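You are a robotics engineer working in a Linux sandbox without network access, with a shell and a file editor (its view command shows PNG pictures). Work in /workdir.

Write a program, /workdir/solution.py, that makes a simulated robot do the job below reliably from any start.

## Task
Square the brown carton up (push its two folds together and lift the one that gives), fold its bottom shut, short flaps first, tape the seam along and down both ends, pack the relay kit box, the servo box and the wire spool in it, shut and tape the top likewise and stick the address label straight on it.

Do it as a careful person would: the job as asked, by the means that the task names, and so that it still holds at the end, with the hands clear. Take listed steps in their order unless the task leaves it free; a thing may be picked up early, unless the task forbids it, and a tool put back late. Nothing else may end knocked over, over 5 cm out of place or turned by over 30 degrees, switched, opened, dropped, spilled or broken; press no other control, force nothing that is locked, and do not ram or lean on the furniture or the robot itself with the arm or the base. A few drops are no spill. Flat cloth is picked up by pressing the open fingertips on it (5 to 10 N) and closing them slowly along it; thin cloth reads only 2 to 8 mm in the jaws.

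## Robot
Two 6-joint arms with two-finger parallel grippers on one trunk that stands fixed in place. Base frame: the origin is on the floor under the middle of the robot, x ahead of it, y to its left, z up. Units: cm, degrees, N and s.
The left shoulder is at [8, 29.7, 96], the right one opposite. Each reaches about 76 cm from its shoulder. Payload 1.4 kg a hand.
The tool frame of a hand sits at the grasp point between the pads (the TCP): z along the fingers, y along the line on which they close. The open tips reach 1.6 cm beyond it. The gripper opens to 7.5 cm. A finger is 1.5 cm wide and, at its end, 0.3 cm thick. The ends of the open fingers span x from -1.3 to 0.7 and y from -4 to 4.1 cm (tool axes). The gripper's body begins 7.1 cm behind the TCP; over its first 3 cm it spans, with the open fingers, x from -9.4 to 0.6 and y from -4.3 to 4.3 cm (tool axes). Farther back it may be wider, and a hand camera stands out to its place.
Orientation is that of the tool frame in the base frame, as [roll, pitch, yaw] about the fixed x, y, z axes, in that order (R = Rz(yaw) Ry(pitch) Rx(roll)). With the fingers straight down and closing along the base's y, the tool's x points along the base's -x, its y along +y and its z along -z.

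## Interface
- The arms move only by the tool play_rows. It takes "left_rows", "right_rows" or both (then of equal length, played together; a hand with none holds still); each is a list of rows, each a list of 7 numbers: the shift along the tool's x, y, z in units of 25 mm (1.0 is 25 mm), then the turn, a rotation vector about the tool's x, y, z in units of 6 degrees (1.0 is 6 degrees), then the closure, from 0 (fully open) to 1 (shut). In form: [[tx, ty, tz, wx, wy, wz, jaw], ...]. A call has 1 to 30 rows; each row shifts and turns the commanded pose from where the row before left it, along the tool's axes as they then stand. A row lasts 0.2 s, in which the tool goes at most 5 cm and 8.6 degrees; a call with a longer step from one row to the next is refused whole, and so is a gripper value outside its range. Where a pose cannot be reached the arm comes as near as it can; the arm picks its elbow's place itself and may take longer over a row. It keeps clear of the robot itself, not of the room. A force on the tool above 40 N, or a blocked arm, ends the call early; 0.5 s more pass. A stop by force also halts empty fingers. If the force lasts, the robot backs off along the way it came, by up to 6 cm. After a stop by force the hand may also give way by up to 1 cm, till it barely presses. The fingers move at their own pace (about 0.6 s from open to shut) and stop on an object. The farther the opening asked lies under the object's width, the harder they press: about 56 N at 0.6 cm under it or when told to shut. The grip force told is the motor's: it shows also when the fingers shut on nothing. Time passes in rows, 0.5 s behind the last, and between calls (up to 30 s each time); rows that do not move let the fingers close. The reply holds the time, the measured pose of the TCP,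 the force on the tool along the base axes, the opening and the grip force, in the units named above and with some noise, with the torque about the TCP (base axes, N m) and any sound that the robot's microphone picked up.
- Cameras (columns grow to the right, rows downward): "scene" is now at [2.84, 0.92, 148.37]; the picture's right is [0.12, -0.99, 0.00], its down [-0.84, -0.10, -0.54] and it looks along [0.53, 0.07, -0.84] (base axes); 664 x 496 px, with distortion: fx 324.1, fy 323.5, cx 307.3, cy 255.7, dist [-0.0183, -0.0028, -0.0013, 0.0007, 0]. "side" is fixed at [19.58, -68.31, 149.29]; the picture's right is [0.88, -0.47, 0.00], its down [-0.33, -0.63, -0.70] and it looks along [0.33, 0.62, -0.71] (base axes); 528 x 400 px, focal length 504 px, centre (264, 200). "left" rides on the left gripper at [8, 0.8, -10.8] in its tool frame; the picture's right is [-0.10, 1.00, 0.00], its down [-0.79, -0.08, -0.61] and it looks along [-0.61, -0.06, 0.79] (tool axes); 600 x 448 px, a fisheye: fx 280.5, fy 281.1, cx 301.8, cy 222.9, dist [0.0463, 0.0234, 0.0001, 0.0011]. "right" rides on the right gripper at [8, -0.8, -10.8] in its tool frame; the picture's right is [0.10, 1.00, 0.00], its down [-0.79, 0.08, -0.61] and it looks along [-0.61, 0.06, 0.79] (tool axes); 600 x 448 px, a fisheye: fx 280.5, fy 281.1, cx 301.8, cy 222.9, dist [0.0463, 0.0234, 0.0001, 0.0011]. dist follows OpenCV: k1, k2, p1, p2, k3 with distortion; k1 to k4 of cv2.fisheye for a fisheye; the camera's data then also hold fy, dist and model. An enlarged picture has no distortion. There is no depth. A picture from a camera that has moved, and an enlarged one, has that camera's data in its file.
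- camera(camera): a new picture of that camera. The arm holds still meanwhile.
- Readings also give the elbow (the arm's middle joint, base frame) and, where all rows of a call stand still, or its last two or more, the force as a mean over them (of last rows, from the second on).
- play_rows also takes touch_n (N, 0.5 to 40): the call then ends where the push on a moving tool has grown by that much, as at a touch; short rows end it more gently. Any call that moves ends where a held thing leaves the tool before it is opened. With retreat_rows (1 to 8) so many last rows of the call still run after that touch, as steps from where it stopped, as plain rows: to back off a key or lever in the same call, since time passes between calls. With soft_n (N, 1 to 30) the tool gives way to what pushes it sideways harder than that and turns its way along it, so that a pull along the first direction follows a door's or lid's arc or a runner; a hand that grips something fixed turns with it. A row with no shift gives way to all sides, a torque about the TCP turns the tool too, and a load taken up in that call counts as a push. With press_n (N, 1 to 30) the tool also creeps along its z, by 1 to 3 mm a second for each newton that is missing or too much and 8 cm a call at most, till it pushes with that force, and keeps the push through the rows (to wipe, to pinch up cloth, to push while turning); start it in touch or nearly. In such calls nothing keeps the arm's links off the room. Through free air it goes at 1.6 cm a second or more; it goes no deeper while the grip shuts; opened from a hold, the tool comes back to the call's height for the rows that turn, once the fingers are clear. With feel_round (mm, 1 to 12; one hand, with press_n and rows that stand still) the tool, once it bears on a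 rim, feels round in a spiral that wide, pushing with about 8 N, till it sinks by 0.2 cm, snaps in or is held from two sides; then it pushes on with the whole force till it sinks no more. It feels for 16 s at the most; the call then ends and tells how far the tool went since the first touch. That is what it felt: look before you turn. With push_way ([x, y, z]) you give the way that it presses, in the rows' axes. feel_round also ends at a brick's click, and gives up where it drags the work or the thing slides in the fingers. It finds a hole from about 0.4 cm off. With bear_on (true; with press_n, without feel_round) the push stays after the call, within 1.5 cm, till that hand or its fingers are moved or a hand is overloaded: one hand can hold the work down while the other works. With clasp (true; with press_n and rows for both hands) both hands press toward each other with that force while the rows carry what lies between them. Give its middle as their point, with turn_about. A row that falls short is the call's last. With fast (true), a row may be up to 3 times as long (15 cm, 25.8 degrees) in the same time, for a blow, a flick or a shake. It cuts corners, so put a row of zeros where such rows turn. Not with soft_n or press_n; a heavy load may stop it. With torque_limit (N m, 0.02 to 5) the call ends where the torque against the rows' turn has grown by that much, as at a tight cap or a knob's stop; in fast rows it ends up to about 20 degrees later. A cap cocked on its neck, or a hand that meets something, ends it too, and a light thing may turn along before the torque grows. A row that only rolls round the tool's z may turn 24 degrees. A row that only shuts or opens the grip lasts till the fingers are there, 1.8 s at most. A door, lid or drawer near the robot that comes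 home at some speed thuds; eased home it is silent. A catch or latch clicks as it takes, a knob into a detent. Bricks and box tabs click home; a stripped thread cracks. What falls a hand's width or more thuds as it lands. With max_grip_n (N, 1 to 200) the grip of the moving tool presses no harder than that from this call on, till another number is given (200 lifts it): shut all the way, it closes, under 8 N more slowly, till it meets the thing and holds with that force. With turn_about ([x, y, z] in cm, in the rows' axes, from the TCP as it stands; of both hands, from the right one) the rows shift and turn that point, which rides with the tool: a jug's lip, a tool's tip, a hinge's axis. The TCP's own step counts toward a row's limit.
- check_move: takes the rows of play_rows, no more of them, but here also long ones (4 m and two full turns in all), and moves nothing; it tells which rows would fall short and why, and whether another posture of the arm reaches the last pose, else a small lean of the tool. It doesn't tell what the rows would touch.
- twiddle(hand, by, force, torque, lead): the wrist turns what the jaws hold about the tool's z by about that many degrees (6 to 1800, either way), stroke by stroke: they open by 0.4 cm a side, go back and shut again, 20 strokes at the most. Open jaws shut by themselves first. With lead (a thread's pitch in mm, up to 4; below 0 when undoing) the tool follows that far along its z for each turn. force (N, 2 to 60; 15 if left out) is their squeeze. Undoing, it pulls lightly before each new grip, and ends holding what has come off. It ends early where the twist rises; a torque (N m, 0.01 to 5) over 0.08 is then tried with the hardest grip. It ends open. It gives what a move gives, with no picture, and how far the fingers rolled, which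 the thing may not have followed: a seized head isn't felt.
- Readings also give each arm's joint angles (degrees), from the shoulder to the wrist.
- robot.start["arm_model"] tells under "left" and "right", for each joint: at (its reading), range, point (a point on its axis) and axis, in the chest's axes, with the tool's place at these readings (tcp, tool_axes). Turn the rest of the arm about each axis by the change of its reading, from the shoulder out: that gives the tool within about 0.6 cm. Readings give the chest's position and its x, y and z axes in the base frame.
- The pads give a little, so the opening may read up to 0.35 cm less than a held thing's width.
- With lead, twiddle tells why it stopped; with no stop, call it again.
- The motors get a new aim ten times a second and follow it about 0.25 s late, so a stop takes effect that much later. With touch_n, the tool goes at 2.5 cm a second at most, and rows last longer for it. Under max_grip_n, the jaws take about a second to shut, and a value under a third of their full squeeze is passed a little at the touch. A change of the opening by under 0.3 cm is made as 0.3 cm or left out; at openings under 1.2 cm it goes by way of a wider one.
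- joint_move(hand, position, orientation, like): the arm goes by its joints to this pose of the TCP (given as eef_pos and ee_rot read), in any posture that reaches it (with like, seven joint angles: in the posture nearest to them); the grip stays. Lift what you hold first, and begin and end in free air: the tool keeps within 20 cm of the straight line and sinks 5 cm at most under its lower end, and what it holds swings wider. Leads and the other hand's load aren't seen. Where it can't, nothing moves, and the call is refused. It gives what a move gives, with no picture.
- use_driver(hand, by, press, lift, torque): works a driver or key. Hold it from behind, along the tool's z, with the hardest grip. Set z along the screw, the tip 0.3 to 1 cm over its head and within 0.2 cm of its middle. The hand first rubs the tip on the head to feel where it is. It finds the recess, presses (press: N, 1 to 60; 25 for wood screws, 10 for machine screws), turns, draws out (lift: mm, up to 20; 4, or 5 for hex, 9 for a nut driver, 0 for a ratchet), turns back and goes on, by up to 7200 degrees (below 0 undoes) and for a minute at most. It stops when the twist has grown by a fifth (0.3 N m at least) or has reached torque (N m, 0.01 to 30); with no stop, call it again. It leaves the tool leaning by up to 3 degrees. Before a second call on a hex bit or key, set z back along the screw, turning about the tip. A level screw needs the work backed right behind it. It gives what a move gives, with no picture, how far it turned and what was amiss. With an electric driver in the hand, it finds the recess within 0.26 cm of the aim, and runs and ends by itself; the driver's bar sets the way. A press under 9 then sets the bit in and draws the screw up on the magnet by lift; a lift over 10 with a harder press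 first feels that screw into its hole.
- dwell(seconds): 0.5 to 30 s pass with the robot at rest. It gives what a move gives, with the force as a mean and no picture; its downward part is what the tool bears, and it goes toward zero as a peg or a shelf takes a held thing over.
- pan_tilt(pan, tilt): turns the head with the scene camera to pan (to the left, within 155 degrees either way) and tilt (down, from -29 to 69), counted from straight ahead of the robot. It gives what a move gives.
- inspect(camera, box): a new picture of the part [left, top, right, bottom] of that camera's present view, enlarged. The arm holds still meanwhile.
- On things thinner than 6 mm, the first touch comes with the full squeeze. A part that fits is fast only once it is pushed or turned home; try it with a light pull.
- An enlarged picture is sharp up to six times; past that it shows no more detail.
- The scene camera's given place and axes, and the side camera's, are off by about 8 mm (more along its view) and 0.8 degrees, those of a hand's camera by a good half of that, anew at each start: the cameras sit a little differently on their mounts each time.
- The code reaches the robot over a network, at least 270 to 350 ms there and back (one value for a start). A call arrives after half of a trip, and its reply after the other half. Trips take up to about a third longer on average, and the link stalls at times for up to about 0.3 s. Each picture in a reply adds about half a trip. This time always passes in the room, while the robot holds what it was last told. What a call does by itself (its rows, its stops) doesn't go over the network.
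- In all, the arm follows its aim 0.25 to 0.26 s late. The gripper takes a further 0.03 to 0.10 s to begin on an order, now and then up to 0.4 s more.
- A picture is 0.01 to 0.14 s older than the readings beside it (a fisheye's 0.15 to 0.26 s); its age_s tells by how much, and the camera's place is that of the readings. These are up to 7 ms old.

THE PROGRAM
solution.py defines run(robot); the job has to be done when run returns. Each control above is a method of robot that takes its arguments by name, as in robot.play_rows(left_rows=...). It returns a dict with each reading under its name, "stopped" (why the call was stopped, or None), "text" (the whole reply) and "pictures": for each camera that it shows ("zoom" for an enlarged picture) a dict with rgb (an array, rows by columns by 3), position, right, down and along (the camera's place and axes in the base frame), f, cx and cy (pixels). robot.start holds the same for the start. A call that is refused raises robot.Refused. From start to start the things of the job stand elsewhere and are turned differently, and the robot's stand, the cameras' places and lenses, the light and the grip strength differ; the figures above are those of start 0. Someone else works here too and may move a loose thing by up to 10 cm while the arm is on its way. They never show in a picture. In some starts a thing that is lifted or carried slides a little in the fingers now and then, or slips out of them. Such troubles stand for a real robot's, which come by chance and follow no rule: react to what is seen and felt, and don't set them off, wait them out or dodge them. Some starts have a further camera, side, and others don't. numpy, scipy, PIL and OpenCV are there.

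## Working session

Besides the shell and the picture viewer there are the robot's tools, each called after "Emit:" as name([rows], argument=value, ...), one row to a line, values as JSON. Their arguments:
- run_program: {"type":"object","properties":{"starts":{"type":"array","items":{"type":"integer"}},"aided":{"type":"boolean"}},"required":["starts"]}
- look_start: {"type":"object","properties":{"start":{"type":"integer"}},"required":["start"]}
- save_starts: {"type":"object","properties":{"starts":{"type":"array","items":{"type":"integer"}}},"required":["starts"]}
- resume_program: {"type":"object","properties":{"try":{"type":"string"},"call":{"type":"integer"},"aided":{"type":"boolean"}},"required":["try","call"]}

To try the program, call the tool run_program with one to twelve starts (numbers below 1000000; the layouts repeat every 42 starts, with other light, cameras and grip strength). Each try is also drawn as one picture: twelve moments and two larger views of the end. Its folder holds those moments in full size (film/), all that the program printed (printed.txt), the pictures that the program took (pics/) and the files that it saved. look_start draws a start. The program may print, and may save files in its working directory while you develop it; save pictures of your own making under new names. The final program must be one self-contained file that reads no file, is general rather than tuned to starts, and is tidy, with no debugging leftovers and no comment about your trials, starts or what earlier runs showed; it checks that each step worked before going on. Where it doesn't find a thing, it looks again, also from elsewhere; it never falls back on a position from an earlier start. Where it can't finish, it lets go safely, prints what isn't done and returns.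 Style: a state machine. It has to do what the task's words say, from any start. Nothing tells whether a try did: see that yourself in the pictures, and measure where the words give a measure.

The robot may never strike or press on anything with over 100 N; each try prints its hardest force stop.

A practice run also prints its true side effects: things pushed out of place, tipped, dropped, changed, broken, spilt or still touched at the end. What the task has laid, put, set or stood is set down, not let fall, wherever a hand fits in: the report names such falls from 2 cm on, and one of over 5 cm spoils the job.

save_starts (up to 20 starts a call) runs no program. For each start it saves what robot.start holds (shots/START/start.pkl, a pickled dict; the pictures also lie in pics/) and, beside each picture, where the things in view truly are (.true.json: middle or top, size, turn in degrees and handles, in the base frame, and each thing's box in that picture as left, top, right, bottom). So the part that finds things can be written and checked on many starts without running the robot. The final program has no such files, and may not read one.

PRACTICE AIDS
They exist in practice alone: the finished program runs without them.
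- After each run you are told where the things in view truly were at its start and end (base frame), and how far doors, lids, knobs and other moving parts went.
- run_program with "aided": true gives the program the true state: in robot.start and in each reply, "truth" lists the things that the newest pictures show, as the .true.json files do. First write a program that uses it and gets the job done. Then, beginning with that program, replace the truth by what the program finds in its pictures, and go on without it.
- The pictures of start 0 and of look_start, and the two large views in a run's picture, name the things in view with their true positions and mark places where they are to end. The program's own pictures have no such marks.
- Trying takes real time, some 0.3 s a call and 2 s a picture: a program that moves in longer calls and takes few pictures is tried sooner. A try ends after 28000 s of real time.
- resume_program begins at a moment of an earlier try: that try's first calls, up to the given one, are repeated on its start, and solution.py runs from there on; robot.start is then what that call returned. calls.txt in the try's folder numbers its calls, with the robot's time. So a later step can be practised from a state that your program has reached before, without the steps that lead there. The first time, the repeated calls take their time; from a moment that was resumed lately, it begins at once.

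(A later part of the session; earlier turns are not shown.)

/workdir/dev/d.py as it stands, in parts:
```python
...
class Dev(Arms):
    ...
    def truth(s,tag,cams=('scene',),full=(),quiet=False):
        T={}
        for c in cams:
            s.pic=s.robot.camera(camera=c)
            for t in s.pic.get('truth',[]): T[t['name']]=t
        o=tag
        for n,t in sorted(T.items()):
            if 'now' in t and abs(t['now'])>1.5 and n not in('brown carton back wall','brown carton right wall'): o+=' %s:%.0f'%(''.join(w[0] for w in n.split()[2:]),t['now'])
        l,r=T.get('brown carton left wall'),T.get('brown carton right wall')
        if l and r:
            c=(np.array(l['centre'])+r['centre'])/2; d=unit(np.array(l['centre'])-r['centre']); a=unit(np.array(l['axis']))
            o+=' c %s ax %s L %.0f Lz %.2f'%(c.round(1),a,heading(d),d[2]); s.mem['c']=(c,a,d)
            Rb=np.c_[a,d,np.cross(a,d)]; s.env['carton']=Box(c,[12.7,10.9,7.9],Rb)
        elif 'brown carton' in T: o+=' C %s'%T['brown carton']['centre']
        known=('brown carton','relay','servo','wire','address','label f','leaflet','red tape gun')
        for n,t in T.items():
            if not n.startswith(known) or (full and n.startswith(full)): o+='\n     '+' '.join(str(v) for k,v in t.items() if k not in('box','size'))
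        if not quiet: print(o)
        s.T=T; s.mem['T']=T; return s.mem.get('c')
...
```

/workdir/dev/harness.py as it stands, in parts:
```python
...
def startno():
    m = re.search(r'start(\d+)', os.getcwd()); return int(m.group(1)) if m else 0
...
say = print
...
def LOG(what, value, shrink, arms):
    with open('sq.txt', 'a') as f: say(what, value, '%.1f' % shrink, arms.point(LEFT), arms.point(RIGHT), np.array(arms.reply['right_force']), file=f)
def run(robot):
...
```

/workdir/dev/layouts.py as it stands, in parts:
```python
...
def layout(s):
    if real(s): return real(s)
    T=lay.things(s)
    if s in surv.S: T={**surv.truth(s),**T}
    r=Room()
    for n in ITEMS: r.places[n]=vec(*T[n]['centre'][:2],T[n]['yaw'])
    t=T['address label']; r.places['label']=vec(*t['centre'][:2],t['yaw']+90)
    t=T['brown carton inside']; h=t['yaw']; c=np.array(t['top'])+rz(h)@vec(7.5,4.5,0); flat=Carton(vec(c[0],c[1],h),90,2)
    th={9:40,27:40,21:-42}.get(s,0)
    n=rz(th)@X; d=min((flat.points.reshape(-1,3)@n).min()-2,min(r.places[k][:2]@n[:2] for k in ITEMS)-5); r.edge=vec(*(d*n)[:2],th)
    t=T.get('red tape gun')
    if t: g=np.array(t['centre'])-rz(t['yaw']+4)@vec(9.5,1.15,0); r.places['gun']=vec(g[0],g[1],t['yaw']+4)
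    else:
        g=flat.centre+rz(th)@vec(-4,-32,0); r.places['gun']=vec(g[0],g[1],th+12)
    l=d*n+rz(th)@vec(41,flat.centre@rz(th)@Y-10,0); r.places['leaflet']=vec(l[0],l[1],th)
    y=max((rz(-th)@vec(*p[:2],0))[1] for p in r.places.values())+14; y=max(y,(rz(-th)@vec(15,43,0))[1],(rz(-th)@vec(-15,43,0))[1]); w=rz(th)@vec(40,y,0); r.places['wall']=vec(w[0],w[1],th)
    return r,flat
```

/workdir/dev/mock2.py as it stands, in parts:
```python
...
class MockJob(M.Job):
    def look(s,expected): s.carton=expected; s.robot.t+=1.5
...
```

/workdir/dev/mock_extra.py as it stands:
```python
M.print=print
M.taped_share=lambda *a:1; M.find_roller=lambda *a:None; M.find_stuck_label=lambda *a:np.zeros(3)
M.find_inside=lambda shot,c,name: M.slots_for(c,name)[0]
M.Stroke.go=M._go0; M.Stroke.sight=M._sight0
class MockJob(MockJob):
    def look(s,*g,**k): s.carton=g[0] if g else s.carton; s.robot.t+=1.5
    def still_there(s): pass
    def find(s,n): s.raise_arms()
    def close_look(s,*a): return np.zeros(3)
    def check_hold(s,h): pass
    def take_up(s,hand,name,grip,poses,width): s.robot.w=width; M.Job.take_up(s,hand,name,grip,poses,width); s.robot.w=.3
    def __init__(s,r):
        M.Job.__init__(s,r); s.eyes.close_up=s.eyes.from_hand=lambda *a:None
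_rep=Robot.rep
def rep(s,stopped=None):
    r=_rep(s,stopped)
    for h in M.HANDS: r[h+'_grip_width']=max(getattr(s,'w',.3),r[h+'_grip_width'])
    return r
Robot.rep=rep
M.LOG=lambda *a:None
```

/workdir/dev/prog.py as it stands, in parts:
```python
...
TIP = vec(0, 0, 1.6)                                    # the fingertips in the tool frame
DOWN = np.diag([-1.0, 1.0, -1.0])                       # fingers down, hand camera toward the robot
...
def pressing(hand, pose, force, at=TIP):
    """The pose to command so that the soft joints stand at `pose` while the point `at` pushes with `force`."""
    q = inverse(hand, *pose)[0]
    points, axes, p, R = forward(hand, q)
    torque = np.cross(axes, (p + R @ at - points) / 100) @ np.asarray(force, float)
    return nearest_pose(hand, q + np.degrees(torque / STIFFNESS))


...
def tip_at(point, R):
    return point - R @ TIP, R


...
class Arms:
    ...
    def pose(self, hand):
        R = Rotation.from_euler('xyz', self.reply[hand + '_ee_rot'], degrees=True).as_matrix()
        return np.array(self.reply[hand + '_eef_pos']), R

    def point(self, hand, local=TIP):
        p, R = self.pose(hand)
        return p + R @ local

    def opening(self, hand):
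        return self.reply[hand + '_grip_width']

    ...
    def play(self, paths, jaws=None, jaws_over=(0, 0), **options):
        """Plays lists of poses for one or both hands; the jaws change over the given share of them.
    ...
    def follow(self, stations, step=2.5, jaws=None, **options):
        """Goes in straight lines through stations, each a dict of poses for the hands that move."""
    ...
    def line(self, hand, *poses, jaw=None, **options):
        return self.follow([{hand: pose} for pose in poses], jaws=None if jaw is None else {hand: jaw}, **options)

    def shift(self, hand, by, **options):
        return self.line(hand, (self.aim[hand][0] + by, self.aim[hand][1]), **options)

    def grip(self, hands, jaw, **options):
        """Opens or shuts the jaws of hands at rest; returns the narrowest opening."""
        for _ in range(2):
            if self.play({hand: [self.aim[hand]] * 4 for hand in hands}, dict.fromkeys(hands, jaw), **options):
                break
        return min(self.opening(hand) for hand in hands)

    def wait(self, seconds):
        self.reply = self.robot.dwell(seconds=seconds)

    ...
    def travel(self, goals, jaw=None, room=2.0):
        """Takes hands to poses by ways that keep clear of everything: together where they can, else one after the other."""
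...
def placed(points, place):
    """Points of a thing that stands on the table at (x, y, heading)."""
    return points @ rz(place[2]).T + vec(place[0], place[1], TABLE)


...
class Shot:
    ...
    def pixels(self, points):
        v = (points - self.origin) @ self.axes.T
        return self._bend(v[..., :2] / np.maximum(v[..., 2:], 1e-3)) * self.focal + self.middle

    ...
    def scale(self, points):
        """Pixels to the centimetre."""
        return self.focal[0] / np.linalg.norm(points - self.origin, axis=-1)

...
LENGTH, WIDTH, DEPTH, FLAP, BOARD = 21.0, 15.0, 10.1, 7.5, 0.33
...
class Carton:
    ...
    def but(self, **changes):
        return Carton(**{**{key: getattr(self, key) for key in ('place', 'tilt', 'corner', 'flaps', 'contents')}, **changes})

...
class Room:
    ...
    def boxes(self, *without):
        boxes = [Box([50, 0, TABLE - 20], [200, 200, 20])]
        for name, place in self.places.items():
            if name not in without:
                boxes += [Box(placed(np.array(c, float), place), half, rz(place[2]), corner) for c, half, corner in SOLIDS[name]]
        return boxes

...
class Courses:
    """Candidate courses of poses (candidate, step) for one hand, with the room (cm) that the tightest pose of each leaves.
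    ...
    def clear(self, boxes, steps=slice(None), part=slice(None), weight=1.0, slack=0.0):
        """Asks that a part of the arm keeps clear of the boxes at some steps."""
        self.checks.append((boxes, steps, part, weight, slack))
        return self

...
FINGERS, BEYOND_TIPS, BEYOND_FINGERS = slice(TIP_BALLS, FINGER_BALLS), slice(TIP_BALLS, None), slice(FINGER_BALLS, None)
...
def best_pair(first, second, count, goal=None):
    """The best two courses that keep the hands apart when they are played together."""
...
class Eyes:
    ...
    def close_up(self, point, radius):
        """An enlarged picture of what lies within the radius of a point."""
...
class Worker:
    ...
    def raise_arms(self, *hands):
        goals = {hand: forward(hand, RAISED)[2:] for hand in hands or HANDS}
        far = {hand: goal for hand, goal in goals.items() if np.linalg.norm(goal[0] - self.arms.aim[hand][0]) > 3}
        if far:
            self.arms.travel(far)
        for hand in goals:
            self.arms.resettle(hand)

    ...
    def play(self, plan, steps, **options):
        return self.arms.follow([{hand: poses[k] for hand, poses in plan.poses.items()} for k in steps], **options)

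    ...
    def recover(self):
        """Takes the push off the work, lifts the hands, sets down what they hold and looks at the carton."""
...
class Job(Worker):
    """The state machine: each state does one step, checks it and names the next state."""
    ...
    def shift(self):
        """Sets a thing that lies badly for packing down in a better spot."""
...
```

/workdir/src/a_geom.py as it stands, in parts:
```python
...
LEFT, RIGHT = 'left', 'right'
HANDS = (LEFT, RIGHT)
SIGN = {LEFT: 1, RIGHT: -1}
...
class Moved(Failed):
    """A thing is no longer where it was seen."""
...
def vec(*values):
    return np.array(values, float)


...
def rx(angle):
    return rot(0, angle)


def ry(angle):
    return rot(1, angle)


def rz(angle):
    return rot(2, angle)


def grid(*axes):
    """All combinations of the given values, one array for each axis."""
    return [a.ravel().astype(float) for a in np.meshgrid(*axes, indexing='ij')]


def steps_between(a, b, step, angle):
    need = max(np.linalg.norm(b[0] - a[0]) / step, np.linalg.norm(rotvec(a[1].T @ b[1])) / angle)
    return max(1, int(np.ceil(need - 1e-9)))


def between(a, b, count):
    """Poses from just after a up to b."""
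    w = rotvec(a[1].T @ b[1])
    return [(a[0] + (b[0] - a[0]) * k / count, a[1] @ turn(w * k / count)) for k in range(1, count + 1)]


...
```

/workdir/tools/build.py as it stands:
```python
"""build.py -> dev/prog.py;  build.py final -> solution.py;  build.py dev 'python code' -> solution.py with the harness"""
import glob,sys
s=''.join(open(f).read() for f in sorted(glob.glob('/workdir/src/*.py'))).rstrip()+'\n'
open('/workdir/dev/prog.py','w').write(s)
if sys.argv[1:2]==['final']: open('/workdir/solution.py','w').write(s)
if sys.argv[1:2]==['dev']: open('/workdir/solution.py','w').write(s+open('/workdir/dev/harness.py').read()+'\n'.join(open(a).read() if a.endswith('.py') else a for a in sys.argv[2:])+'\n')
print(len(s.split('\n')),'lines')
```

```bash
cd /workdir && cat > dev/x_sq.py <<'E'

def _truth(r):
    T = {t['name']: t for t in r.get('truth') or []}
    w = T.get('brown carton right wall') or T.get('brown carton left wall')
    f = T.get('brown carton')
    return (w and w['now'], f and f.get('tilt'), f and f['foot_top_z'][1], T.get('brown carton right wall', {}).get('foot_top_z'))
def sq_try(s, V):
    flat, room, arms = s.carton, s.room, s.arms
    out = lambda *a: say(*a, file=open('sq.txt', 'a'))
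    courses = []
    for hand in HANDS:
        sg = SIGN[hand]
        off, tilt, lean = grid((-3, -1.5, 0, 1.5, 3), [V[hand][0]], range(0, 61, 10))
        R = (rz(flat.place[2] + 90) @ rx(-sg * tilt) @ ry(-lean) @ DOWN)[:, None]
        tip = placed(np.stack([0 * off - sg * (LENGTH + WIDTH + 2.8 + V[hand][1]) / 2, off, 0 * off + 0.2 + V[hand][1] * .3], -1), flat.place)
        courses.append(Courses(hand, tip[:, None] - R @ TIP, R, np.abs(off) / 10 + np.abs(lean - 10) / 100, V[hand][1]).clear(room.boxes()[1:]).clear(room.boxes()[:1], part=BEYOND_FINGERS))
    plan = best_pair(*courses, count=4)
    if not plan: out('no plan', V); return
    along, R = flat.R[:, 0], {hand: plan.poses[hand][0][1] for hand in HANDS}
    out('==', V, 'score %.1f' % plan.score, 'lean', [round(float(np.degrees(np.arcsin(R[h][:, 2] @ np.cross(Z, along))))) for h in HANDS])
    tips = {hand: plan.poses[hand][0][0] + R[hand] @ TIP for hand in HANDS}
    arms.travel({hand: tip_at(tips[hand] + 5 * Z, R[hand]) for hand in HANDS}, 0.6)
    for hand in HANDS: arms.grip([hand], 1 - V[hand][1] / 7.5)
    arms.follow([{hand: tip_at(tips[hand] + 1.8 * Z, R[hand]) for hand in HANDS}], step=1.2)
    for hand in HANDS:
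        arms.shift(hand, -3.3 * Z, step=0.3, touch_n=10)
        tips[hand][2] = arms.point(hand)[2]
    tableL, table, want = tips[LEFT][2], tips[RIGHT][2], V[RIGHT][2]
    hover = want + 0.25
    for inward in (0, 1, 2, 3, 3.7):
        arms.play({RIGHT: between(arms.aim[RIGHT], tip_at(tips[RIGHT] - inward * along + hover * Z, R[RIGHT]), 2)})
        hover += 0.6 * (table + want - arms.point(RIGHT)[2])
    tips = {LEFT: arms.point(LEFT), RIGHT: vec(*arms.point(RIGHT)[:2], table + hover)}
    def push(force, tip):
        goals = {LEFT: pressing(LEFT, tip_at(tips[LEFT], R[LEFT]), V['share'] * force * along - 4 * Z),
                 RIGHT: pressing(RIGHT, tip_at(tip, R[RIGHT]), -force * along)}
        return {hand: between(arms.aim[hand], goal, max(4, steps_between(arms.aim[hand], goal, 1.5, 4))) for hand, goal in goals.items()}
    def span(): return (arms.point(RIGHT) - arms.point(LEFT)) @ along
    def log(what, pic=True):
        r = arms.reply; a = _truth(r)
        b = _truth(s.robot.inspect(camera='scene', box=box)) if pic else None
        tl = [SIGN[h] * np.degrees(np.arcsin(arms.pose(h)[1][:, 2] @ along)) for h in HANDS]
        out(what, 'shr %.1f' % (shut - span()), 'zL %.2f zR %.2f' % (arms.point(LEFT)[2] - tableL, arms.point(RIGHT)[2] - table), 'tilt %.0f %.0f' % tuple(tl), 'w %.2f' % arms.opening(RIGHT),
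            'F %.0f %.0f' % (-np.dot(r['left_force'], along), np.dot(r['right_force'], along)), 'Fz %.0f %.0f' % (r['left_force'][2], r['right_force'][2]), a, b, r['stopped'] or '')
        return (b or a)[0]
    s.eyes.close_up(flat.centre, 24)
    m, half = s.eyes.view.pixels(flat.centre), 22 * s.eyes.view.scale(flat.centre) * vec(1, .6)
    box = [int(v) for v in np.clip([m - half, m + half], 0, (s.eyes.view.width, s.eyes.view.height)).ravel()]
    arms.play(push(6, tips[RIGHT])); shut = span(); log('6', False)
    fold = tips[RIGHT]
    arms.play(push(12, fold)); log('12', False)
    for force in (14, 19, 24, 29, 33, 37):
        ok = arms.play(push(force, fold + 1.0 * Z))
        th = log('%d' % force)
        if not ok or (th or 0) > 4.5: break
    else:
        arms.wait(5); log('wait')
    arms.play(push(10, fold + .5 * Z)); arms.play(push(0, fold + .3 * along)); log('off')
    arms.follow([{LEFT: tip_at(tips[LEFT] + 2.5 * (Z - 0.7 * along), R[LEFT]), RIGHT: tip_at(fold + 2 * along + 5 * Z, R[RIGHT])}], step=1.5)
    s.raise_arms()
    s.look(flat.but(place=flat.place - np.r_[along[:2] * 2, 0]))
VARIANTS = [dict(left=(33, 0), right=(8, 0, .3), share=.7), dict(left=(33, 0), right=(33, 1.0, .05), share=.9), dict(left=(33, 0), right=(-4, 0, .3), share=.7), dict(left=(33, 0), right=(33, 0, .52), share=.9)]
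def _lift(s, plan):
    k = startno() // 42
    for i in range(len(VARIANTS)):
        try: sq_try(s, VARIANTS[(i + k) % len(VARIANTS)])
        except Failed as e: say('failed', e, file=open('sq.txt', 'a')); s.recover()
    s.machine.failures['x'] = 10
    raise Moved('experiment over')
Job.lift_fold = _lift
E
python3 tools/build.py dev dev/x_sq.py && timeout 500 python3 dev/mock2.py stand_up 3 2>&1 | tail -20; cat dev/layouts.py
```

```text
2373 lines
3 | park_gun | square_upTraceback (most recent call last):
  File "/workdir/dev/mock2.py", line 40, in <module>
    try: st=getattr(job,st)()
            ~~~~~~~~~~~~~~~^^
  File "/workdir/solution.py", line 2000, in square_up
    self.lift_fold(plan)
    ~~~~~~~~~~~~~~^^^^^^
  File "/workdir/solution.py", line 2554, in _lift
    try: sq_try(s, VARIANTS[(i + k) % len(VARIANTS)])
         ~~~~~~^^^^^^^^^^^^^^^^^^^^^^^^^^^^^^^^^^^^^^
  File "/workdir/solution.py", line 2535, in sq_try
    m, half = s.eyes.view.pixels(flat.centre), 22 * s.eyes.view.scale(flat.centre) * vec(1, .6)
              ^^^^^^^^^^^^^^^^^^
AttributeError: 'NoneType' object has no attribute 'pixels'
"""rooms for offline planning"""
import sys; sys.path[:0]=['/workdir/dev']
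from prog import *
import lay,surv
np.set_printoptions(precision=2,suppress=True,linewidth=170,legacy='1.25')
def real(s):
    import glob,pickle
    for f in sorted(glob.glob('/workdir/runs/*_start*/state4.pkl'))[::-1]:
        if int(f.split('start')[1].split('/')[0])%42!=s: continue
        with open(f,'rb') as fh:
            try: e=[pickle.load(fh) for _ in range(2)][1]
            except EOFError: continue
        if e[8]=='square_up' and e[2][2]==2 and e[6]<16:
            r=Room(); r.__dict__.update(e[3]); return r,Carton(*e[2])
def layout(s):
    if real(s): return real(s)
    T=lay.things(s)
    if s in surv.S: T={**surv.truth(s),**T}
    r=Room()
    for n in ITEMS: r.places[n]=vec(*T[n]['centre'][:2],T[n]['yaw'])
    t=T['address label']; r.places['label']=vec(*t['centre'][:2],t['yaw']+90)
    t=T['brown carton inside']; h=t['yaw']; c=np.array(t['top'])+rz(h)@vec(7.5,4.5,0); flat=Carton(vec(c[0],c[1],h),90,2)
    th={9:40,27:40,21:-42}.get(s,0)
    n=rz(th)@X; d=min((flat.points.reshape(-1,3)@n).min()-2,min(r.places[k][:2]@n[:2] for k in ITEMS)-5); r.edge=vec(*(d*n)[:2],th)
    t=T.get('red tape gun')
    if t: g=np.array(t['centre'])-rz(t['yaw']+4)@vec(9.5,1.15,0); r.places['gun']=vec(g[0],g[1],t['yaw']+4)
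    else:
        g=flat.centre+rz(th)@vec(-4,-32,0); r.places['gun']=vec(g[0],g[1],th+12)
    l=d*n+rz(th)@vec(41,flat.centre@rz(th)@Y-10,0); r.places['leaflet']=vec(l[0],l[1],th)
    y=max((rz(-th)@vec(*p[:2],0))[1] for p in r.places.values())+14; y=max(y,(rz(-th)@vec(15,43,0))[1],(rz(-th)@vec(-15,43,0))[1]); w=rz(th)@vec(40,y,0); r.places['wall']=vec(w[0],w[1],th)
    return r,flat
```

```bash
cd /workdir && sed -i "s/if e\[8\]=='square_up' and/if e[8] in ('square_up','park_gun') and/" dev/layouts.py && python3 - <<'E'
s=open('/workdir/dev/x_sq.py').read()
s=s.replace("""    m, half = s.eyes.view.pixels(flat.centre), 22 * s.eyes.view.scale(flat.centre) * vec(1, .6)
    box = [int(v) for v in np.clip([m - half, m + half], 0, (s.eyes.view.width, s.eyes.view.height)).ravel()]
""","""    box = None
    if s.eyes.view:
        m, half = s.eyes.view.pixels(flat.centre), 22 * s.eyes.view.scale(flat.centre) * vec(1, .6)
        box = [int(v) for v in np.clip([m - half, m + half], 0, (s.eyes.view.width, s.eyes.view.height)).ravel()]
""").replace("if pic else None","if pic and box else None")
open('/workdir/dev/x_sq.py','w').write(s)
E
python3 tools/build.py dev dev/x_sq.py && timeout 200 python3 dev/mock2.py stand_up 3 2>&1 | tail -5; grep -E "==|no plan|failed" sq.txt | head; rm -f sq.txt; cat dev/mock2.py
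```

```text
2373 lines
    ~~~~~~~~~~~~~~^^^^^^
  File "/workdir/solution.py", line 2558, in _lift
    s.machine.failures['x'] = 10
    ^^^^^^^^^
AttributeError: 'MockJob' object has no attribute 'machine'
== {'left': (33, 0), 'right': (8, 0, 0.3), 'share': 0.7} score 1.8 lean [10, 10]
== {'left': (33, 0), 'right': (8, 0, 0.3), 'share': 0.7} score 1.8 lean [10, 10]
== {'left': (33, 0), 'right': (33, 1.0, 0.05), 'share': 0.9} score 0.9 lean [10, 10]
== {'left': (33, 0), 'right': (-4, 0, 0.3), 'share': 0.7} score 0.1 lean [20, 10]
no plan {'left': (33, 0), 'right': (33, 0, 0.52), 'share': 0.9}
"""kinematic dry run of solution.py (dev build) on layouts: python3 dev/mock2.py STATE s1 s2 ..."""
import sys,os,tempfile,time,types,io,contextlib
sys.path.insert(0,'/workdir/dev')
import layouts
import numpy as np
M=types.ModuleType('sol'); exec(compile(open('/workdir/solution.py').read(),'/workdir/solution.py','exec'),M.__dict__)
from scipy.spatial.transform import Rotation
class Robot:
    class Refused(Exception): pass
    def __init__(s):
        s.P={h:M.forward(h,M.RAISED)[2:] for h in M.HANDS}; s.j={h:0 for h in M.HANDS}; s.t=0; s.start=s.rep()
    def rep(s,stopped=None):
        r=dict(time_s=s.t,stopped=stopped,text='heard: rip, snap',pictures={})
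        for h in M.HANDS:
            r[h+'_eef_pos']=list(s.P[h][0]); r[h+'_ee_rot']=list(Rotation.from_matrix(s.P[h][1]).as_euler('xyz',degrees=True)); r[h+'_grip_width']=max(.3,7.5*(1-s.j[h])); r[h+'_grip_force']=0; r[h+'_force']=[0,0,0]; r[h+'_torque']=[0,0,0]
        return r
    def play_rows(s,**k):
        for h in M.HANDS:
            for w in k.get(h+'_rows',[]):
                assert np.linalg.norm(w[:3])<=2.001 and np.linalg.norm(w[3:6])<=8.6/6 and 0<=w[6]<=1,w
                p,R=s.P[h]; s.P[h]=(p+R@w[:3]*2.5,R@M.turn(np.array(w[3:6])*6)); s.j[h]=w[6]
                m=M.inverse(h,*s.P[h])[1]
                if m<0:
                    s.bad=min(getattr(s,'bad',0),m)
                    if os.environ.get('WHY'): import traceback; print([(f.name,f.lineno) for f in traceback.extract_stack()[1:-2]],h,M.inverse(h,*s.P[h])[0])
        s.t+=.8+.2*max(len(k.get(h+'_rows',[])) for h in M.HANDS)
        return s.rep()
    def dwell(s,seconds): s.t+=seconds; return s.rep()
class MockJob(M.Job):
    def look(s,expected): s.carton=expected; s.robot.t+=1.5
    def bring(s,*a,**k):
        p=M.Job.bring(s,*a,**k); print(' [%s %.1f]'%(s.carton.place.round(0),p.score),end=''); return p
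if os.path.exists('/workdir/dev/mock_extra.py'): exec(open('/workdir/dev/mock_extra.py').read())
for n in map(int,sys.argv[2:]):
    job=MockJob(Robot()); r,flat=layouts.layout(n); job.room.places,job.room.edge=r.places,r.edge; job.carton=M.Carton(flat.place,90,2); job.packer='right' if n==21 else 'left'
    st='park_gun'; print(n,end=''); c0=time.process_time()
    for k in range(60):
        if not st or st==sys.argv[1]: break
        t0=time.process_time(); print(' |',st,end='')
        try: st=getattr(job,st)()
        except M.Failed as e: print(' FAILED',e,end=''); break
        if time.process_time()-t0>6: print(' (%.0fs)'%(time.process_time()-t0),end='')
        if getattr(job.robot,'bad',0): print(' REACH%.0f'%job.robot.bad,end=''); job.robot.bad=0
    print('  t=%d cpu=%d'%(job.robot.t,time.process_time()-c0),flush=True)
```

```bash
cd /workdir && python3 - <<'E'
s=open('/workdir/dev/x_sq.py').read()
s=s.replace("""    hover = want + 0.25
""","""    hover = want + 0.25
    arms.line(LEFT, tip_at(tips[LEFT] + .5 * Z, R[LEFT]), tip_at(tips[LEFT] + .5 * Z + 1.7 * along, R[LEFT]), step=.5)
    arms.line(LEFT, pressing(LEFT, tip_at(tips[LEFT] + 1.7 * along, R[LEFT]), -4 * Z), step=.3)
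""")
s=s.replace("tips = {LEFT: arms.point(LEFT), RIGHT","tips = {LEFT: vec(*arms.point(LEFT)[:2], tableL), RIGHT").replace("along[:2] * 2, 0","along[:2] * 0, 0")
open('/workdir/dev/x_sq.py','w').write(s)
E
python3 tools/build.py dev dev/x_sq.py
```

```text
2373 lines
```

Emit:
run_program(starts=[1,10,44,55,87,89,130,132], aided=true)

```text
start 1: the program ran to its end; ended at 114 s after 58 calls; force stops 0; side effects: none; picture: runs/065_start1/film.png
truly, at the start (base frame, cm): relay kit box middle [48.1, 17.3, 75.5], turned -75.0 degrees; brown carton inside top [49.4, -6.6, 81.8], turned -108.0 degrees; servo box middle [38.6, 17.2, 75.7], turned 132.0 degrees; wire spool middle [33.8, 4.4, 75.6], turned 9.0 degrees; address label middle [60.1, 17.9, 81.5], turned -90.0 degrees; brown carton back bottom flap middle [40.6, -19.5, 75.1], turned to 0.0 degrees (shut 90.0, open 0.0); brown carton left bottom flap middle [46.4, -2.5, 74.8], turned to 0.0 degrees (shut 90.0, open 0.0); brown carton right bottom flap middle [40.1, -22.5, 74.4], turned to -0.0 degrees (shut 90.0, open 0.0); brown carton front bottom flap middle [45.2, -5.3, 74.2], turned to 0.0 degrees (shut 90.0, open 0.0); label feeder middle [62.7, 17.9, 77.7], turned -90.0 degrees; brown carton back wall middle [49.1, -22.2, 75.1], turned to 178.0 degrees (shut 90.0, open 0.0); brown carton left wall middle [54.5, -5.1, 74.8], turned to 2.0 degrees (shut 90.0, open 0.0); brown carton right wall middle [48.1, -25.1, 74.4], turned to 2.0 degrees (shut 90.0, open 0.0); brown carton back top flap middle [57.5, -25.0, 75.1], turned to 0.0 degrees (shut 90.0, open 0.0); brown carton left top flap middle [62.6, -7.7, 74.8], turned to 0.0 degrees (shut 90.0, open 0.0); brown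 carton front top flap middle [62.1, -10.7, 74.2], turned to 0.0 degrees (shut 90.0, open 0.0)
truly, at the end (base frame, cm): brown carton middle [52.6, -4.4, 74.2], turned -102.0 degrees; relay kit box middle [48.1, 17.3, 75.5], turned -75.0 degrees; brown carton inside top [48.2, -3.5, 81.8], turned -102.0 degrees; servo box middle [38.6, 17.2, 75.7], turned 132.0 degrees; wire spool middle [33.8, 4.4, 75.6], turned 9.0 degrees; address label middle [60.1, 17.9, 81.5], turned -90.0 degrees
truly, parts that move: brown carton back bottom flap turns from 90 (shut) to 0 (open) degrees: 0 at the start, 0 to 0 on the way, 0 at the end; brown carton left bottom flap turns from 90 (shut) to 0 (open) degrees: 0 at the start, 0 to 0 on the way, 0 at the end; brown carton right bottom flap turns from 90 (shut) to 0 (open) degrees: -0 at the start, -0 to 0.1 on the way, 0.1 at the end; brown carton front bottom flap turns from 90 (shut) to 0 (open) degrees: 0 at the start, 0 to 0.1 on the way, 0.1 at the end; brown carton back wall turns from 90 (shut) to 0 (open) degrees: 178 at the start, 172.8 to 178 on the way, 178 at the end; brown carton left wall turns from 90 (shut) to 0 (open) degrees: 2 at the start, 2 to 7.2 on the way, 2 at the end; brown carton right wall turns from 90 (shut) to 0 (open) degrees: 2 at the start, 2 to 7.2 on the way, 2 at the end; brown carton back top flap turns from 90 (shut) to 0 (open) degrees: 0 at the start, 0 to 0 on the way, 0 at the end
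end square_up False ['square_up: experiment over']

start 10: the program ran to its end; ended at 314 s after 181 calls; force stops 0; side effects: none; picture: runs/065_start10/film.png
truly, at the start (base frame, cm): brown carton middle [37.9, -4.9, 74.2], turned -85.0 degrees; relay kit box middle [44.9, 36.7, 75.5], turned 142.0 degrees; brown carton inside top [33.5, -5.2, 81.8], turned -85.0 degrees; servo box middle [36.4, 17.6, 75.7], turned 147.0 degrees; wire spool middle [47.2, 18.3, 75.6], turned 147.0 degrees; address label middle [56.6, 14.5, 81.5], turned -99.0 degrees; brown carton left bottom flap middle [29.2, -2.6, 74.8], turned to 0.0 degrees (shut 90.0, open 0.0); brown carton front bottom flap middle [29.1, -5.6, 74.2], turned to 0.0 degrees (shut 90.0, open 0.0); brown carton left wall middle [37.7, -1.9, 74.8], turned to 2.0 degrees (shut 90.0, open 0.0); brown carton back bottom flap middle [30.4, -20.6, 75.1], turned to 0.0 degrees (shut 90.0, open 0.0); brown carton back wall middle [39.2, -19.8, 75.1], turned to 178.0 degrees (shut 90.0, open 0.0); brown carton right bottom flap middle [31.0, -23.5, 74.4], turned to -0.0 degrees (shut 90.0, open 0.0); brown carton left top flap middle [46.1, -1.1, 74.8], turned to 0.0 degrees (shut 90.0, open 0.0); brown carton front top flap middle [46.8, -4.1, 74.2], turned to 0.0 degrees (shut 90.0, open 0.0); brown carton right wall middle [39.5, -22.8, 74.4], turned to 2.0 degrees (shut 90.0, open 0.0); label feeder middle [59.2, 14.1, 77.7], turned -99.0 degrees
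truly, at the end (base frame, cm): brown carton middle [37.6, 6.4, 76.7], turned -114.0 degrees; relay kit box middle [44.9, 36.7, 75.5], turned 142.0 degrees; brown carton inside top [33.2, 7.4, 84.3], turned -114.0 degrees; servo box middle [36.4, 17.6, 75.7], turned 147.0 degrees; wire spool middle [47.2, 18.3, 75.6], turned 147.0 degrees; address label middle [56.6, 14.5, 81.5], turned -99.0 degrees
truly, parts that move: brown carton left bottom flap turns from 90 (shut) to 0 (open) degrees: 0 at the start, 0 to 0 on the way, 0 at the end; brown carton front bottom flap turns from 90 (shut) to 0 (open) degrees: 0 at the start, 0 to 0.1 on the way, 0.1 at the end; brown carton left wall turns from 90 (shut) to 0 (open) degrees: 2 at the start, 2 to 2.1 on the way, 2 at the end; brown carton back bottom flap turns from 90 (shut) to 0 (open) degrees: 0 at the start, 0 to 0.1 on the way, 0.1 at the end; brown carton back wall turns from 90 (shut) to 0 (open) degrees: 178 at the start, 178 to 178 on the way, 178 at the end; brown carton right bottom flap turns from 90 (shut) to 0 (open) degrees: -0 at the start, -0 to 0.1 on the way, 0.1 at the end; brown carton left top flap turns from 90 (shut) to 0 (open) degrees: 0 at the start, -0.3 to 0 on the way, -0.3 at the end; brown carton front top flap turns from 90 (shut) to 0 (open) degrees: 0 at the start, 0 to 0.7 on the way, 0.7 at the end
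end square_up False ['square_up: experiment over']

start 44: the program ran to its end; ended at 308 s after 180 calls; force stops 0; side effects: none; picture: runs/065_start44/film.png
truly, at the start (base frame, cm): brown carton middle [52.7, -7.9, 74.2], turned -94.0 degrees; relay kit box middle [45.8, 27.1, 75.5], turned 157.0 degrees; brown carton inside top [48.2, -7.6, 81.8], turned -94.0 degrees; servo box middle [40.5, 9.1, 75.7], turned -84.0 degrees; wire spool middle [53.3, 16.7, 75.6], turned 79.0 degrees; address label middle [70.3, 13.2, 81.5], turned -68.0 degrees; brown carton front bottom flap middle [43.8, -7.3, 74.2], turned to 0.0 degrees (shut 90.0, open 0.0); brown carton left bottom flap middle [44.4, -4.4, 74.8], turned to 0.0 degrees (shut 90.0, open 0.0); brown carton back bottom flap middle [42.8, -22.3, 75.1], turned to 0.0 degrees (shut 90.0, open 0.0); brown carton right bottom flap middle [43.0, -25.3, 74.4], turned to -0.0 degrees (shut 90.0, open 0.0); brown carton left wall middle [52.9, -4.9, 74.8], turned to 2.0 degrees (shut 90.0, open 0.0); brown carton back wall middle [51.6, -22.9, 75.1], turned to 178.0 degrees (shut 90.0, open 0.0); brown carton right wall middle [51.4, -25.9, 74.4], turned to 2.0 degrees (shut 90.0, open 0.0); brown carton left top flap middle [61.4, -5.5, 74.8], turned to 0.0 degrees (shut 90.0, open 0.0); brown carton front top flap middle [61.5, -8.6, 74.2], turned to 0.0 degrees (shut 90.0, open 0.0); brown carton back top flap middle [60.5, -23.5, 75.1], turned to 0.0 degrees (shut 90.0, open 0.0)
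truly, at the end (base frame, cm): brown carton middle [50.1, 4.8, 74.2], turned -86.0 degrees; relay kit box middle [45.8, 27.1, 75.5], turned 157.0 degrees; brown carton inside top [45.7, 4.5, 81.8], turned -86.0 degrees; servo box middle [39.3, 20.5, 75.7], turned -91.0 degrees; wire spool middle [53.2, 18.4, 75.6], turned 76.0 degrees; address label middle [70.3, 13.2, 81.5], turned -68.0 degrees
truly, parts that move: brown carton front bottom flap turns from 90 (shut) to 0 (open) degrees: 0 at the start, 0 to 0.7 on the way, 0.5 at the end; brown carton left bottom flap turns from 90 (shut) to 0 (open) degrees: 0 at the start, -0.1 to 0 on the way, -0.1 at the end; brown carton back bottom flap turns from 90 (shut) to 0 (open) degrees: 0 at the start, 0 to 0.2 on the way, 0.2 at the end; brown carton right bottom flap turns from 90 (shut) to 0 (open) degrees: -0 at the start, -0.1 to 0.4 on the way, 0.2 at the end; brown carton left wall turns from 90 (shut) to 0 (open) degrees: 2 at the start, 2 to 7 on the way, 2 at the end; brown carton back wall turns from 90 (shut) to 0 (open) degrees: 178 at the start, 173 to 178 on the way, 178 at the end; brown carton right wall turns from 90 (shut) to 0 (open) degrees: 2 at the start, 2 to 7 on the way, 2 at the end; brown carton left top flap turns from 90 (shut) to 0 (open) degrees: 0 at the start, 0 to 0 on the way, 0 at the end
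end square_up False ['park_gun: the gun has been moved', 'square_up: experiment over']

start 55: the program ran to its end; ended at 268 s after 144 calls; force stops 0; side effects: none; picture: runs/065_start55/film.png
truly, at the start (base frame, cm): brown carton middle [39.5, -8.5, 74.2], turned -90.0 degrees; relay kit box middle [41.1, 7.5, 75.5], turned 4.0 degrees; brown carton inside top [35.0, -8.5, 81.8], turned -90.0 degrees; servo box middle [33.0, 30.2, 75.7], turned -107.0 degrees; wire spool middle [28.6, 5.9, 75.6], turned 111.0 degrees; address label middle [50.5, 12.5, 81.5], turned -90.0 degrees; brown carton back wall middle [39.5, -23.5, 75.1], turned to 178.0 degrees (shut 90.0, open 0.0); brown carton back bottom flap middle [30.6, -23.5, 75.1], turned to 0.0 degrees (shut 90.0, open 0.0); brown carton front bottom flap middle [30.6, -8.5, 74.2], turned to 0.0 degrees (shut 90.0, open 0.0); brown carton left wall middle [39.5, -5.5, 74.8], turned to 2.0 degrees (shut 90.0, open 0.0); brown carton right wall middle [39.5, -26.5, 74.4], turned to 2.0 degrees (shut 90.0, open 0.0); brown carton left bottom flap middle [31.0, -5.5, 74.8], turned to 0.0 degrees (shut 90.0, open 0.0); brown carton right bottom flap middle [31.0, -26.5, 74.4], turned to -0.0 degrees (shut 90.0, open 0.0); brown carton back top flap middle [48.4, -23.5, 75.1], turned to 0.0 degrees (shut 90.0, open 0.0); brown carton front top flap middle [48.4, -8.5, 74.2], turned to 0.0 degrees (shut 90.0, open 0.0); brown carton left top flap middle [48.0, -5.5, 74.8], turned to 0.0 degrees (shut 90.0, open 0.0)
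truly, at the end (base frame, cm): brown carton middle [48.0, -10.4, 74.2], turned -87.0 degrees; relay kit box middle [41.1, 7.5, 75.5], turned 4.0 degrees; brown carton inside top [43.6, -10.6, 81.9], turned -87.0 degrees; servo box middle [33.0, 30.2, 75.7], turned -107.0 degrees; wire spool middle [28.6, 5.9, 75.6], turned 111.0 degrees; address label middle [50.5, 12.5, 81.5], turned -90.0 degrees
truly, parts that move: brown carton back wall turns from 90 (shut) to 0 (open) degrees: 178 at the start, 172.4 to 178 on the way, 178 at the end; brown carton back bottom flap turns from 90 (shut) to 0 (open) degrees: 0 at the start, 0 to 0 on the way, 0 at the end; brown carton front bottom flap turns from 90 (shut) to 0 (open) degrees: 0 at the start, 0 to 0.4 on the way, 0.4 at the end; brown carton left wall turns from 90 (shut) to 0 (open) degrees: 2 at the start, 2 to 7.6 on the way, 2 at the end; brown carton right wall turns from 90 (shut) to 0 (open) degrees: 2 at the start, 2 to 7.6 on the way, 2 at the end; brown carton left bottom flap turns from 90 (shut) to 0 (open) degrees: 0 at the start, 0 to 0 on the way, 0 at the end; brown carton right bottom flap turns from 90 (shut) to 0 (open) degrees: -0 at the start, -0 to 0.6 on the way, 0.4 at the end; brown carton back top flap turns from 90 (shut) to 0 (open) degrees: 0 at the start, 0 to 0 on the way, 0 at the end
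end square_up False ['square_up: experiment over']

start 87: the program ran to its end; ended at 285 s after 166 calls; force stops 0; side effects: none; picture: runs/065_start87/film.png
truly, at the start (base frame, cm): brown carton middle [45.5, 3.5, 74.2], turned -97.0 degrees; relay kit box middle [53.6, 25.4, 75.5], turned -114.0 degrees; brown carton inside top [41.0, 4.0, 81.8], turned -97.0 degrees; servo box middle [43.3, 26.2, 75.7], turned 38.0 degrees; wire spool middle [65.6, 20.5, 75.6], turned 3.0 degrees; address label middle [64.7, 8.6, 81.5], turned -79.0 degrees; brown carton back bottom flap middle [34.9, -10.4, 75.1], turned to 0.0 degrees (shut 90.0, open 0.0); brown carton front bottom flap middle [36.6, 4.5, 74.2], turned to 0.0 degrees (shut 90.0, open 0.0); brown carton right bottom flap middle [35.0, -13.4, 74.4], turned to -0.0 degrees (shut 90.0, open 0.0); brown carton left bottom flap middle [37.4, 7.4, 74.8], turned to 0.0 degrees (shut 90.0, open 0.0); brown carton back wall middle [43.8, -11.4, 75.1], turned to 178.0 degrees (shut 90.0, open 0.0); brown carton right wall middle [43.4, -14.4, 74.4], turned to 2.0 degrees (shut 90.0, open 0.0); brown carton left wall middle [45.8, 6.5, 74.8], turned to 2.0 degrees (shut 90.0, open 0.0); brown carton back top flap middle [52.6, -12.4, 75.1], turned to 0.0 degrees (shut 90.0, open 0.0); brown carton right top flap middle [51.8, -15.4, 74.4], turned to -0.0 degrees (shut 90.0, open 0.0); brown carton front top flap middle [54.3, 2.5, 74.2], turned to 0.0 degrees (shut 90.0, open 0.0)
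truly, at the end (base frame, cm): brown carton middle [45.0, 2.3, 74.2], turned -95.0 degrees; relay kit box middle [53.6, 25.4, 75.5], turned -114.0 degrees; brown carton inside top [40.6, 2.7, 81.8], turned -95.0 degrees; servo box middle [43.3, 26.2, 75.7], turned 38.0 degrees; wire spool middle [65.6, 20.5, 75.6], turned 3.0 degrees; address label middle [64.7, 8.6, 81.5], turned -79.0 degrees
truly, parts that move: brown carton back bottom flap turns from 90 (shut) to 0 (open) degrees: 0 at the start, 0 to 0.1 on the way, 0.1 at the end; brown carton front bottom flap turns from 90 (shut) to 0 (open) degrees: 0 at the start, 0 to 0.1 on the way, 0.1 at the end; brown carton right bottom flap turns from 90 (shut) to 0 (open) degrees: -0 at the start, -0 to -0 on the way, -0 at the end; brown carton left bottom flap turns from 90 (shut) to 0 (open) degrees: 0 at the start, 0 to 0 on the way, 0 at the end; brown carton back wall turns from 90 (shut) to 0 (open) degrees: 178 at the start, 173.7 to 178 on the way, 178 at the end; brown carton right wall turns from 90 (shut) to 0 (open) degrees: 2 at the start, 2 to 6.3 on the way, 2 at the end; brown carton left wall turns from 90 (shut) to 0 (open) degrees: 2 at the start, 2 to 6.3 on the way, 2 at the end; brown carton back top flap turns from 90 (shut) to 0 (open) degrees: 0 at the start, 0 to 0.1 on the way, 0.1 at the end
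end square_up False ['square_up: experiment over']

start 89: the program ran to its end; ended at 172 s after 97 calls; force stops 0; side effects: none; picture: runs/065_start89/film.png
truly, at the start (base frame, cm): brown carton middle [46.3, -11.7, 74.2], turned -82.0 degrees; relay kit box middle [52.6, 6.3, 75.5], turned -44.0 degrees; brown carton inside top [41.9, -12.3, 81.8], turned -82.0 degrees; servo box middle [38.4, 14.6, 75.7], turned 168.0 degrees; wire spool middle [55.4, 21.5, 75.6], turned 42.0 degrees; address label middle [65.9, 10.1, 81.5], turned -86.0 degrees; brown carton front bottom flap middle [37.6, -13.0, 74.2], turned to 0.0 degrees (shut 90.0, open 0.0); brown carton left bottom flap middle [37.5, -9.9, 74.8], turned to 0.0 degrees (shut 90.0, open 0.0); brown carton back bottom flap middle [39.7, -27.8, 75.1], turned to 0.0 degrees (shut 90.0, open 0.0); brown carton left wall middle [45.9, -8.7, 74.8], turned to 2.0 degrees (shut 90.0, open 0.0); brown carton back wall middle [48.5, -26.5, 75.1], turned to 178.0 degrees (shut 90.0, open 0.0); brown carton right wall middle [48.9, -29.6, 74.4], turned to 2.0 degrees (shut 90.0, open 0.0); brown carton left top flap middle [54.3, -7.5, 74.8], turned to 0.0 degrees (shut 90.0, open 0.0); brown carton front top flap middle [55.1, -10.4, 74.2], turned to 0.0 degrees (shut 90.0, open 0.0); brown carton back top flap middle [57.3, -25.3, 75.1], turned to 0.0 degrees (shut 90.0, open 0.0); red tape gun middle [51.8, -48.2, 76.9], turned -21.0 degrees
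truly, at the end (base frame, cm): brown carton middle [50.2, -7.7, 76.2], turned -97.0 degrees; relay kit box middle [52.6, 6.4, 75.5], turned -44.0 degrees; brown carton inside top [45.7, -7.9, 83.8], turned -97.0 degrees; servo box middle [38.4, 14.6, 75.7], turned 168.0 degrees; wire spool middle [55.4, 21.5, 75.6], turned 42.0 degrees; address label middle [65.9, 10.1, 81.5], turned -86.0 degrees
truly, parts that move: brown carton front bottom flap turns from 90 (shut) to 0 (open) degrees: 0 at the start, 0 to 0.1 on the way, 0.1 at the end; brown carton left bottom flap turns from 90 (shut) to 0 (open) degrees: 0 at the start, 0 to 0 on the way, 0 at the end; brown carton back bottom flap turns from 90 (shut) to 0 (open) degrees: 0 at the start, 0 to 0 on the way, 0 at the end; brown carton left wall turns from 90 (shut) to 0 (open) degrees: 2 at the start, 2 to 5.3 on the way, 2 at the end; brown carton back wall turns from 90 (shut) to 0 (open) degrees: 178 at the start, 174.7 to 178 on the way, 178 at the end; brown carton right wall turns from 90 (shut) to 0 (open) degrees: 2 at the start, 2 to 5.3 on the way, 2 at the end; brown carton left top flap turns from 90 (shut) to 0 (open) degrees: 0 at the start, 0 to 0 on the way, -0 at the end; brown carton front top flap turns from 90 (shut) to 0 (open) degrees: 0 at the start, 0 to 0.4 on the way, 0.4 at the end
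end square_up False ['square_up: experiment over']

start 130: the program ran to its end; ended at 292 s after 164 calls; force stops 0; side effects: none; picture: runs/065_start130/film.png
truly, at the start (base frame, cm): brown carton middle [35.7, -1.9, 74.2], turned -77.0 degrees; relay kit box middle [44.3, 20.9, 75.5], turned 175.0 degrees; brown carton inside top [31.3, -2.9, 81.8], turned -77.0 degrees; servo box middle [42.4, 31.6, 75.7], turned -139.0 degrees; wire spool middle [30.0, 36.4, 75.6], turned 130.0 degrees; address label middle [55.3, 20.8, 81.5], turned -96.0 degrees; brown carton left bottom flap middle [26.8, -0.8, 74.8], turned to 0.0 degrees (shut 90.0, open 0.0); brown carton front bottom flap middle [27.0, -3.9, 74.2], turned to 0.0 degrees (shut 90.0, open 0.0); brown carton left wall middle [35.0, 1.0, 74.8], turned to 2.0 degrees (shut 90.0, open 0.0); brown carton back bottom flap middle [30.3, -18.5, 75.1], turned to 0.0 degrees (shut 90.0, open 0.0); brown carton left top flap middle [43.3, 2.9, 74.8], turned to 0.0 degrees (shut 90.0, open 0.0); brown carton front top flap middle [44.4, 0.0, 74.2], turned to 0.0 degrees (shut 90.0, open 0.0); brown carton back wall middle [39.0, -16.5, 75.1], turned to 178.0 degrees (shut 90.0, open 0.0); brown carton right bottom flap middle [31.3, -21.3, 74.4], turned to -0.0 degrees (shut 90.0, open 0.0); brown carton right wall middle [39.6, -19.5, 74.4], turned to 2.0 degrees (shut 90.0, open 0.0); brown carton back top flap middle [47.6, -14.6, 75.1], turned to 0.0 degrees (shut 90.0, open 0.0)
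truly, at the end (base frame, cm): brown carton middle [35.4, -1.2, 74.2], turned -77.0 degrees; relay kit box middle [44.3, 20.9, 75.5], turned 175.0 degrees; brown carton inside top [31.1, -2.3, 81.8], turned -77.0 degrees; servo box middle [42.4, 31.6, 75.7], turned -139.0 degrees; wire spool middle [30.0, 36.4, 75.6], turned 130.0 degrees; address label middle [55.3, 20.8, 81.5], turned -96.0 degrees
truly, parts that move: brown carton left bottom flap turns from 90 (shut) to 0 (open) degrees: 0 at the start, 0 to 0 on the way, 0 at the end; brown carton front bottom flap turns from 90 (shut) to 0 (open) degrees: 0 at the start, 0 to 0.1 on the way, 0 at the end; brown carton left wall turns from 90 (shut) to 0 (open) degrees: 2 at the start, 2 to 6.5 on the way, 2 at the end; brown carton back bottom flap turns from 90 (shut) to 0 (open) degrees: 0 at the start, 0 to 0 on the way, 0 at the end; brown carton left top flap turns from 90 (shut) to 0 (open) degrees: 0 at the start, 0 to 0 on the way, 0 at the end; brown carton front top flap turns from 90 (shut) to 0 (open) degrees: 0 at the start, 0 to 0.1 on the way, 0.1 at the end; brown carton back wall turns from 90 (shut) to 0 (open) degrees: 178 at the start, 173.5 to 178 on the way, 178 at the end; brown carton right bottom flap turns from 90 (shut) to 0 (open) degrees: -0 at the start, -0 to -0 on the way, -0 at the end
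end square_up False ['square_up: experiment over']

start 132: the program ran to its end; ended at 130 s after 69 calls; force stops 0; side effects: none; picture: runs/065_start132/film.png
truly, at the start (base frame, cm): brown carton middle [39.8, -11.9, 74.2], turned -85.0 degrees; relay kit box middle [35.6, 9.4, 75.5], turned -119.0 degrees; brown carton inside top [35.4, -12.2, 81.8], turned -85.0 degrees; servo box middle [33.6, 20.0, 75.7], turned -40.0 degrees; wire spool middle [49.1, 29.8, 75.6], turned 53.0 degrees; address label middle [51.0, 12.8, 81.5], turned -74.0 degrees; brown carton left bottom flap middle [31.1, -9.6, 74.8], turned to 0.0 degrees (shut 90.0, open 0.0); brown carton front bottom flap middle [31.0, -12.6, 74.2], turned to 0.0 degrees (shut 90.0, open 0.0); brown carton left wall middle [39.6, -8.9, 74.8], turned to 2.0 degrees (shut 90.0, open 0.0); brown carton back bottom flap middle [32.2, -27.5, 75.1], turned to 0.0 degrees (shut 90.0, open 0.0); brown carton left top flap middle [48.0, -8.2, 74.8], turned to 0.0 degrees (shut 90.0, open 0.0); label feeder middle [53.5, 13.5, 77.7], turned -74.0 degrees; brown carton back wall middle [41.0, -26.8, 75.1], turned to 178.0 degrees (shut 90.0, open 0.0); brown carton right bottom flap middle [32.8, -30.5, 74.4], turned to -0.0 degrees (shut 90.0, open 0.0); brown carton front top flap middle [48.7, -11.1, 74.2], turned to 0.0 degrees (shut 90.0, open 0.0); brown carton right wall middle [41.3, -29.8, 74.4], turned to 2.0 degrees (shut 90.0, open 0.0)
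truly, at the end (base frame, cm): brown carton middle [40.0, -7.4, 74.2], turned -92.0 degrees; relay kit box middle [35.6, 9.4, 75.5], turned -119.0 degrees; brown carton inside top [35.5, -7.2, 81.8], turned -92.0 degrees; servo box middle [33.6, 20.0, 75.7], turned -40.0 degrees; wire spool middle [49.1, 29.8, 75.6], turned 53.0 degrees; address label middle [51.0, 12.8, 81.5], turned -74.0 degrees
truly, parts that move: brown carton left bottom flap turns from 90 (shut) to 0 (open) degrees: 0 at the start, 0 to 0 on the way, 0 at the end; brown carton front bottom flap turns from 90 (shut) to 0 (open) degrees: 0 at the start, 0 to 0 on the way, 0 at the end; brown carton left wall turns from 90 (shut) to 0 (open) degrees: 2 at the start, 2 to 2 on the way, 2 at the end; brown carton back bottom flap turns from 90 (shut) to 0 (open) degrees: 0 at the start, 0 to 0 on the way, 0 at the end; brown carton left top flap turns from 90 (shut) to 0 (open) degrees: 0 at the start, 0 to 0 on the way, 0 at the end; brown carton back wall turns from 90 (shut) to 0 (open) degrees: 178 at the start, 178 to 178 on the way, 178 at the end; brown carton right bottom flap turns from 90 (shut) to 0 (open) degrees: -0 at the start, -0 to -0 on the way, -0 at the end; brown carton front top flap turns from 90 (shut) to 0 (open) degrees: 0 at the start, 0 to 0 on the way, 0 at the end
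end square_up False ['square_up: experiment over']
```

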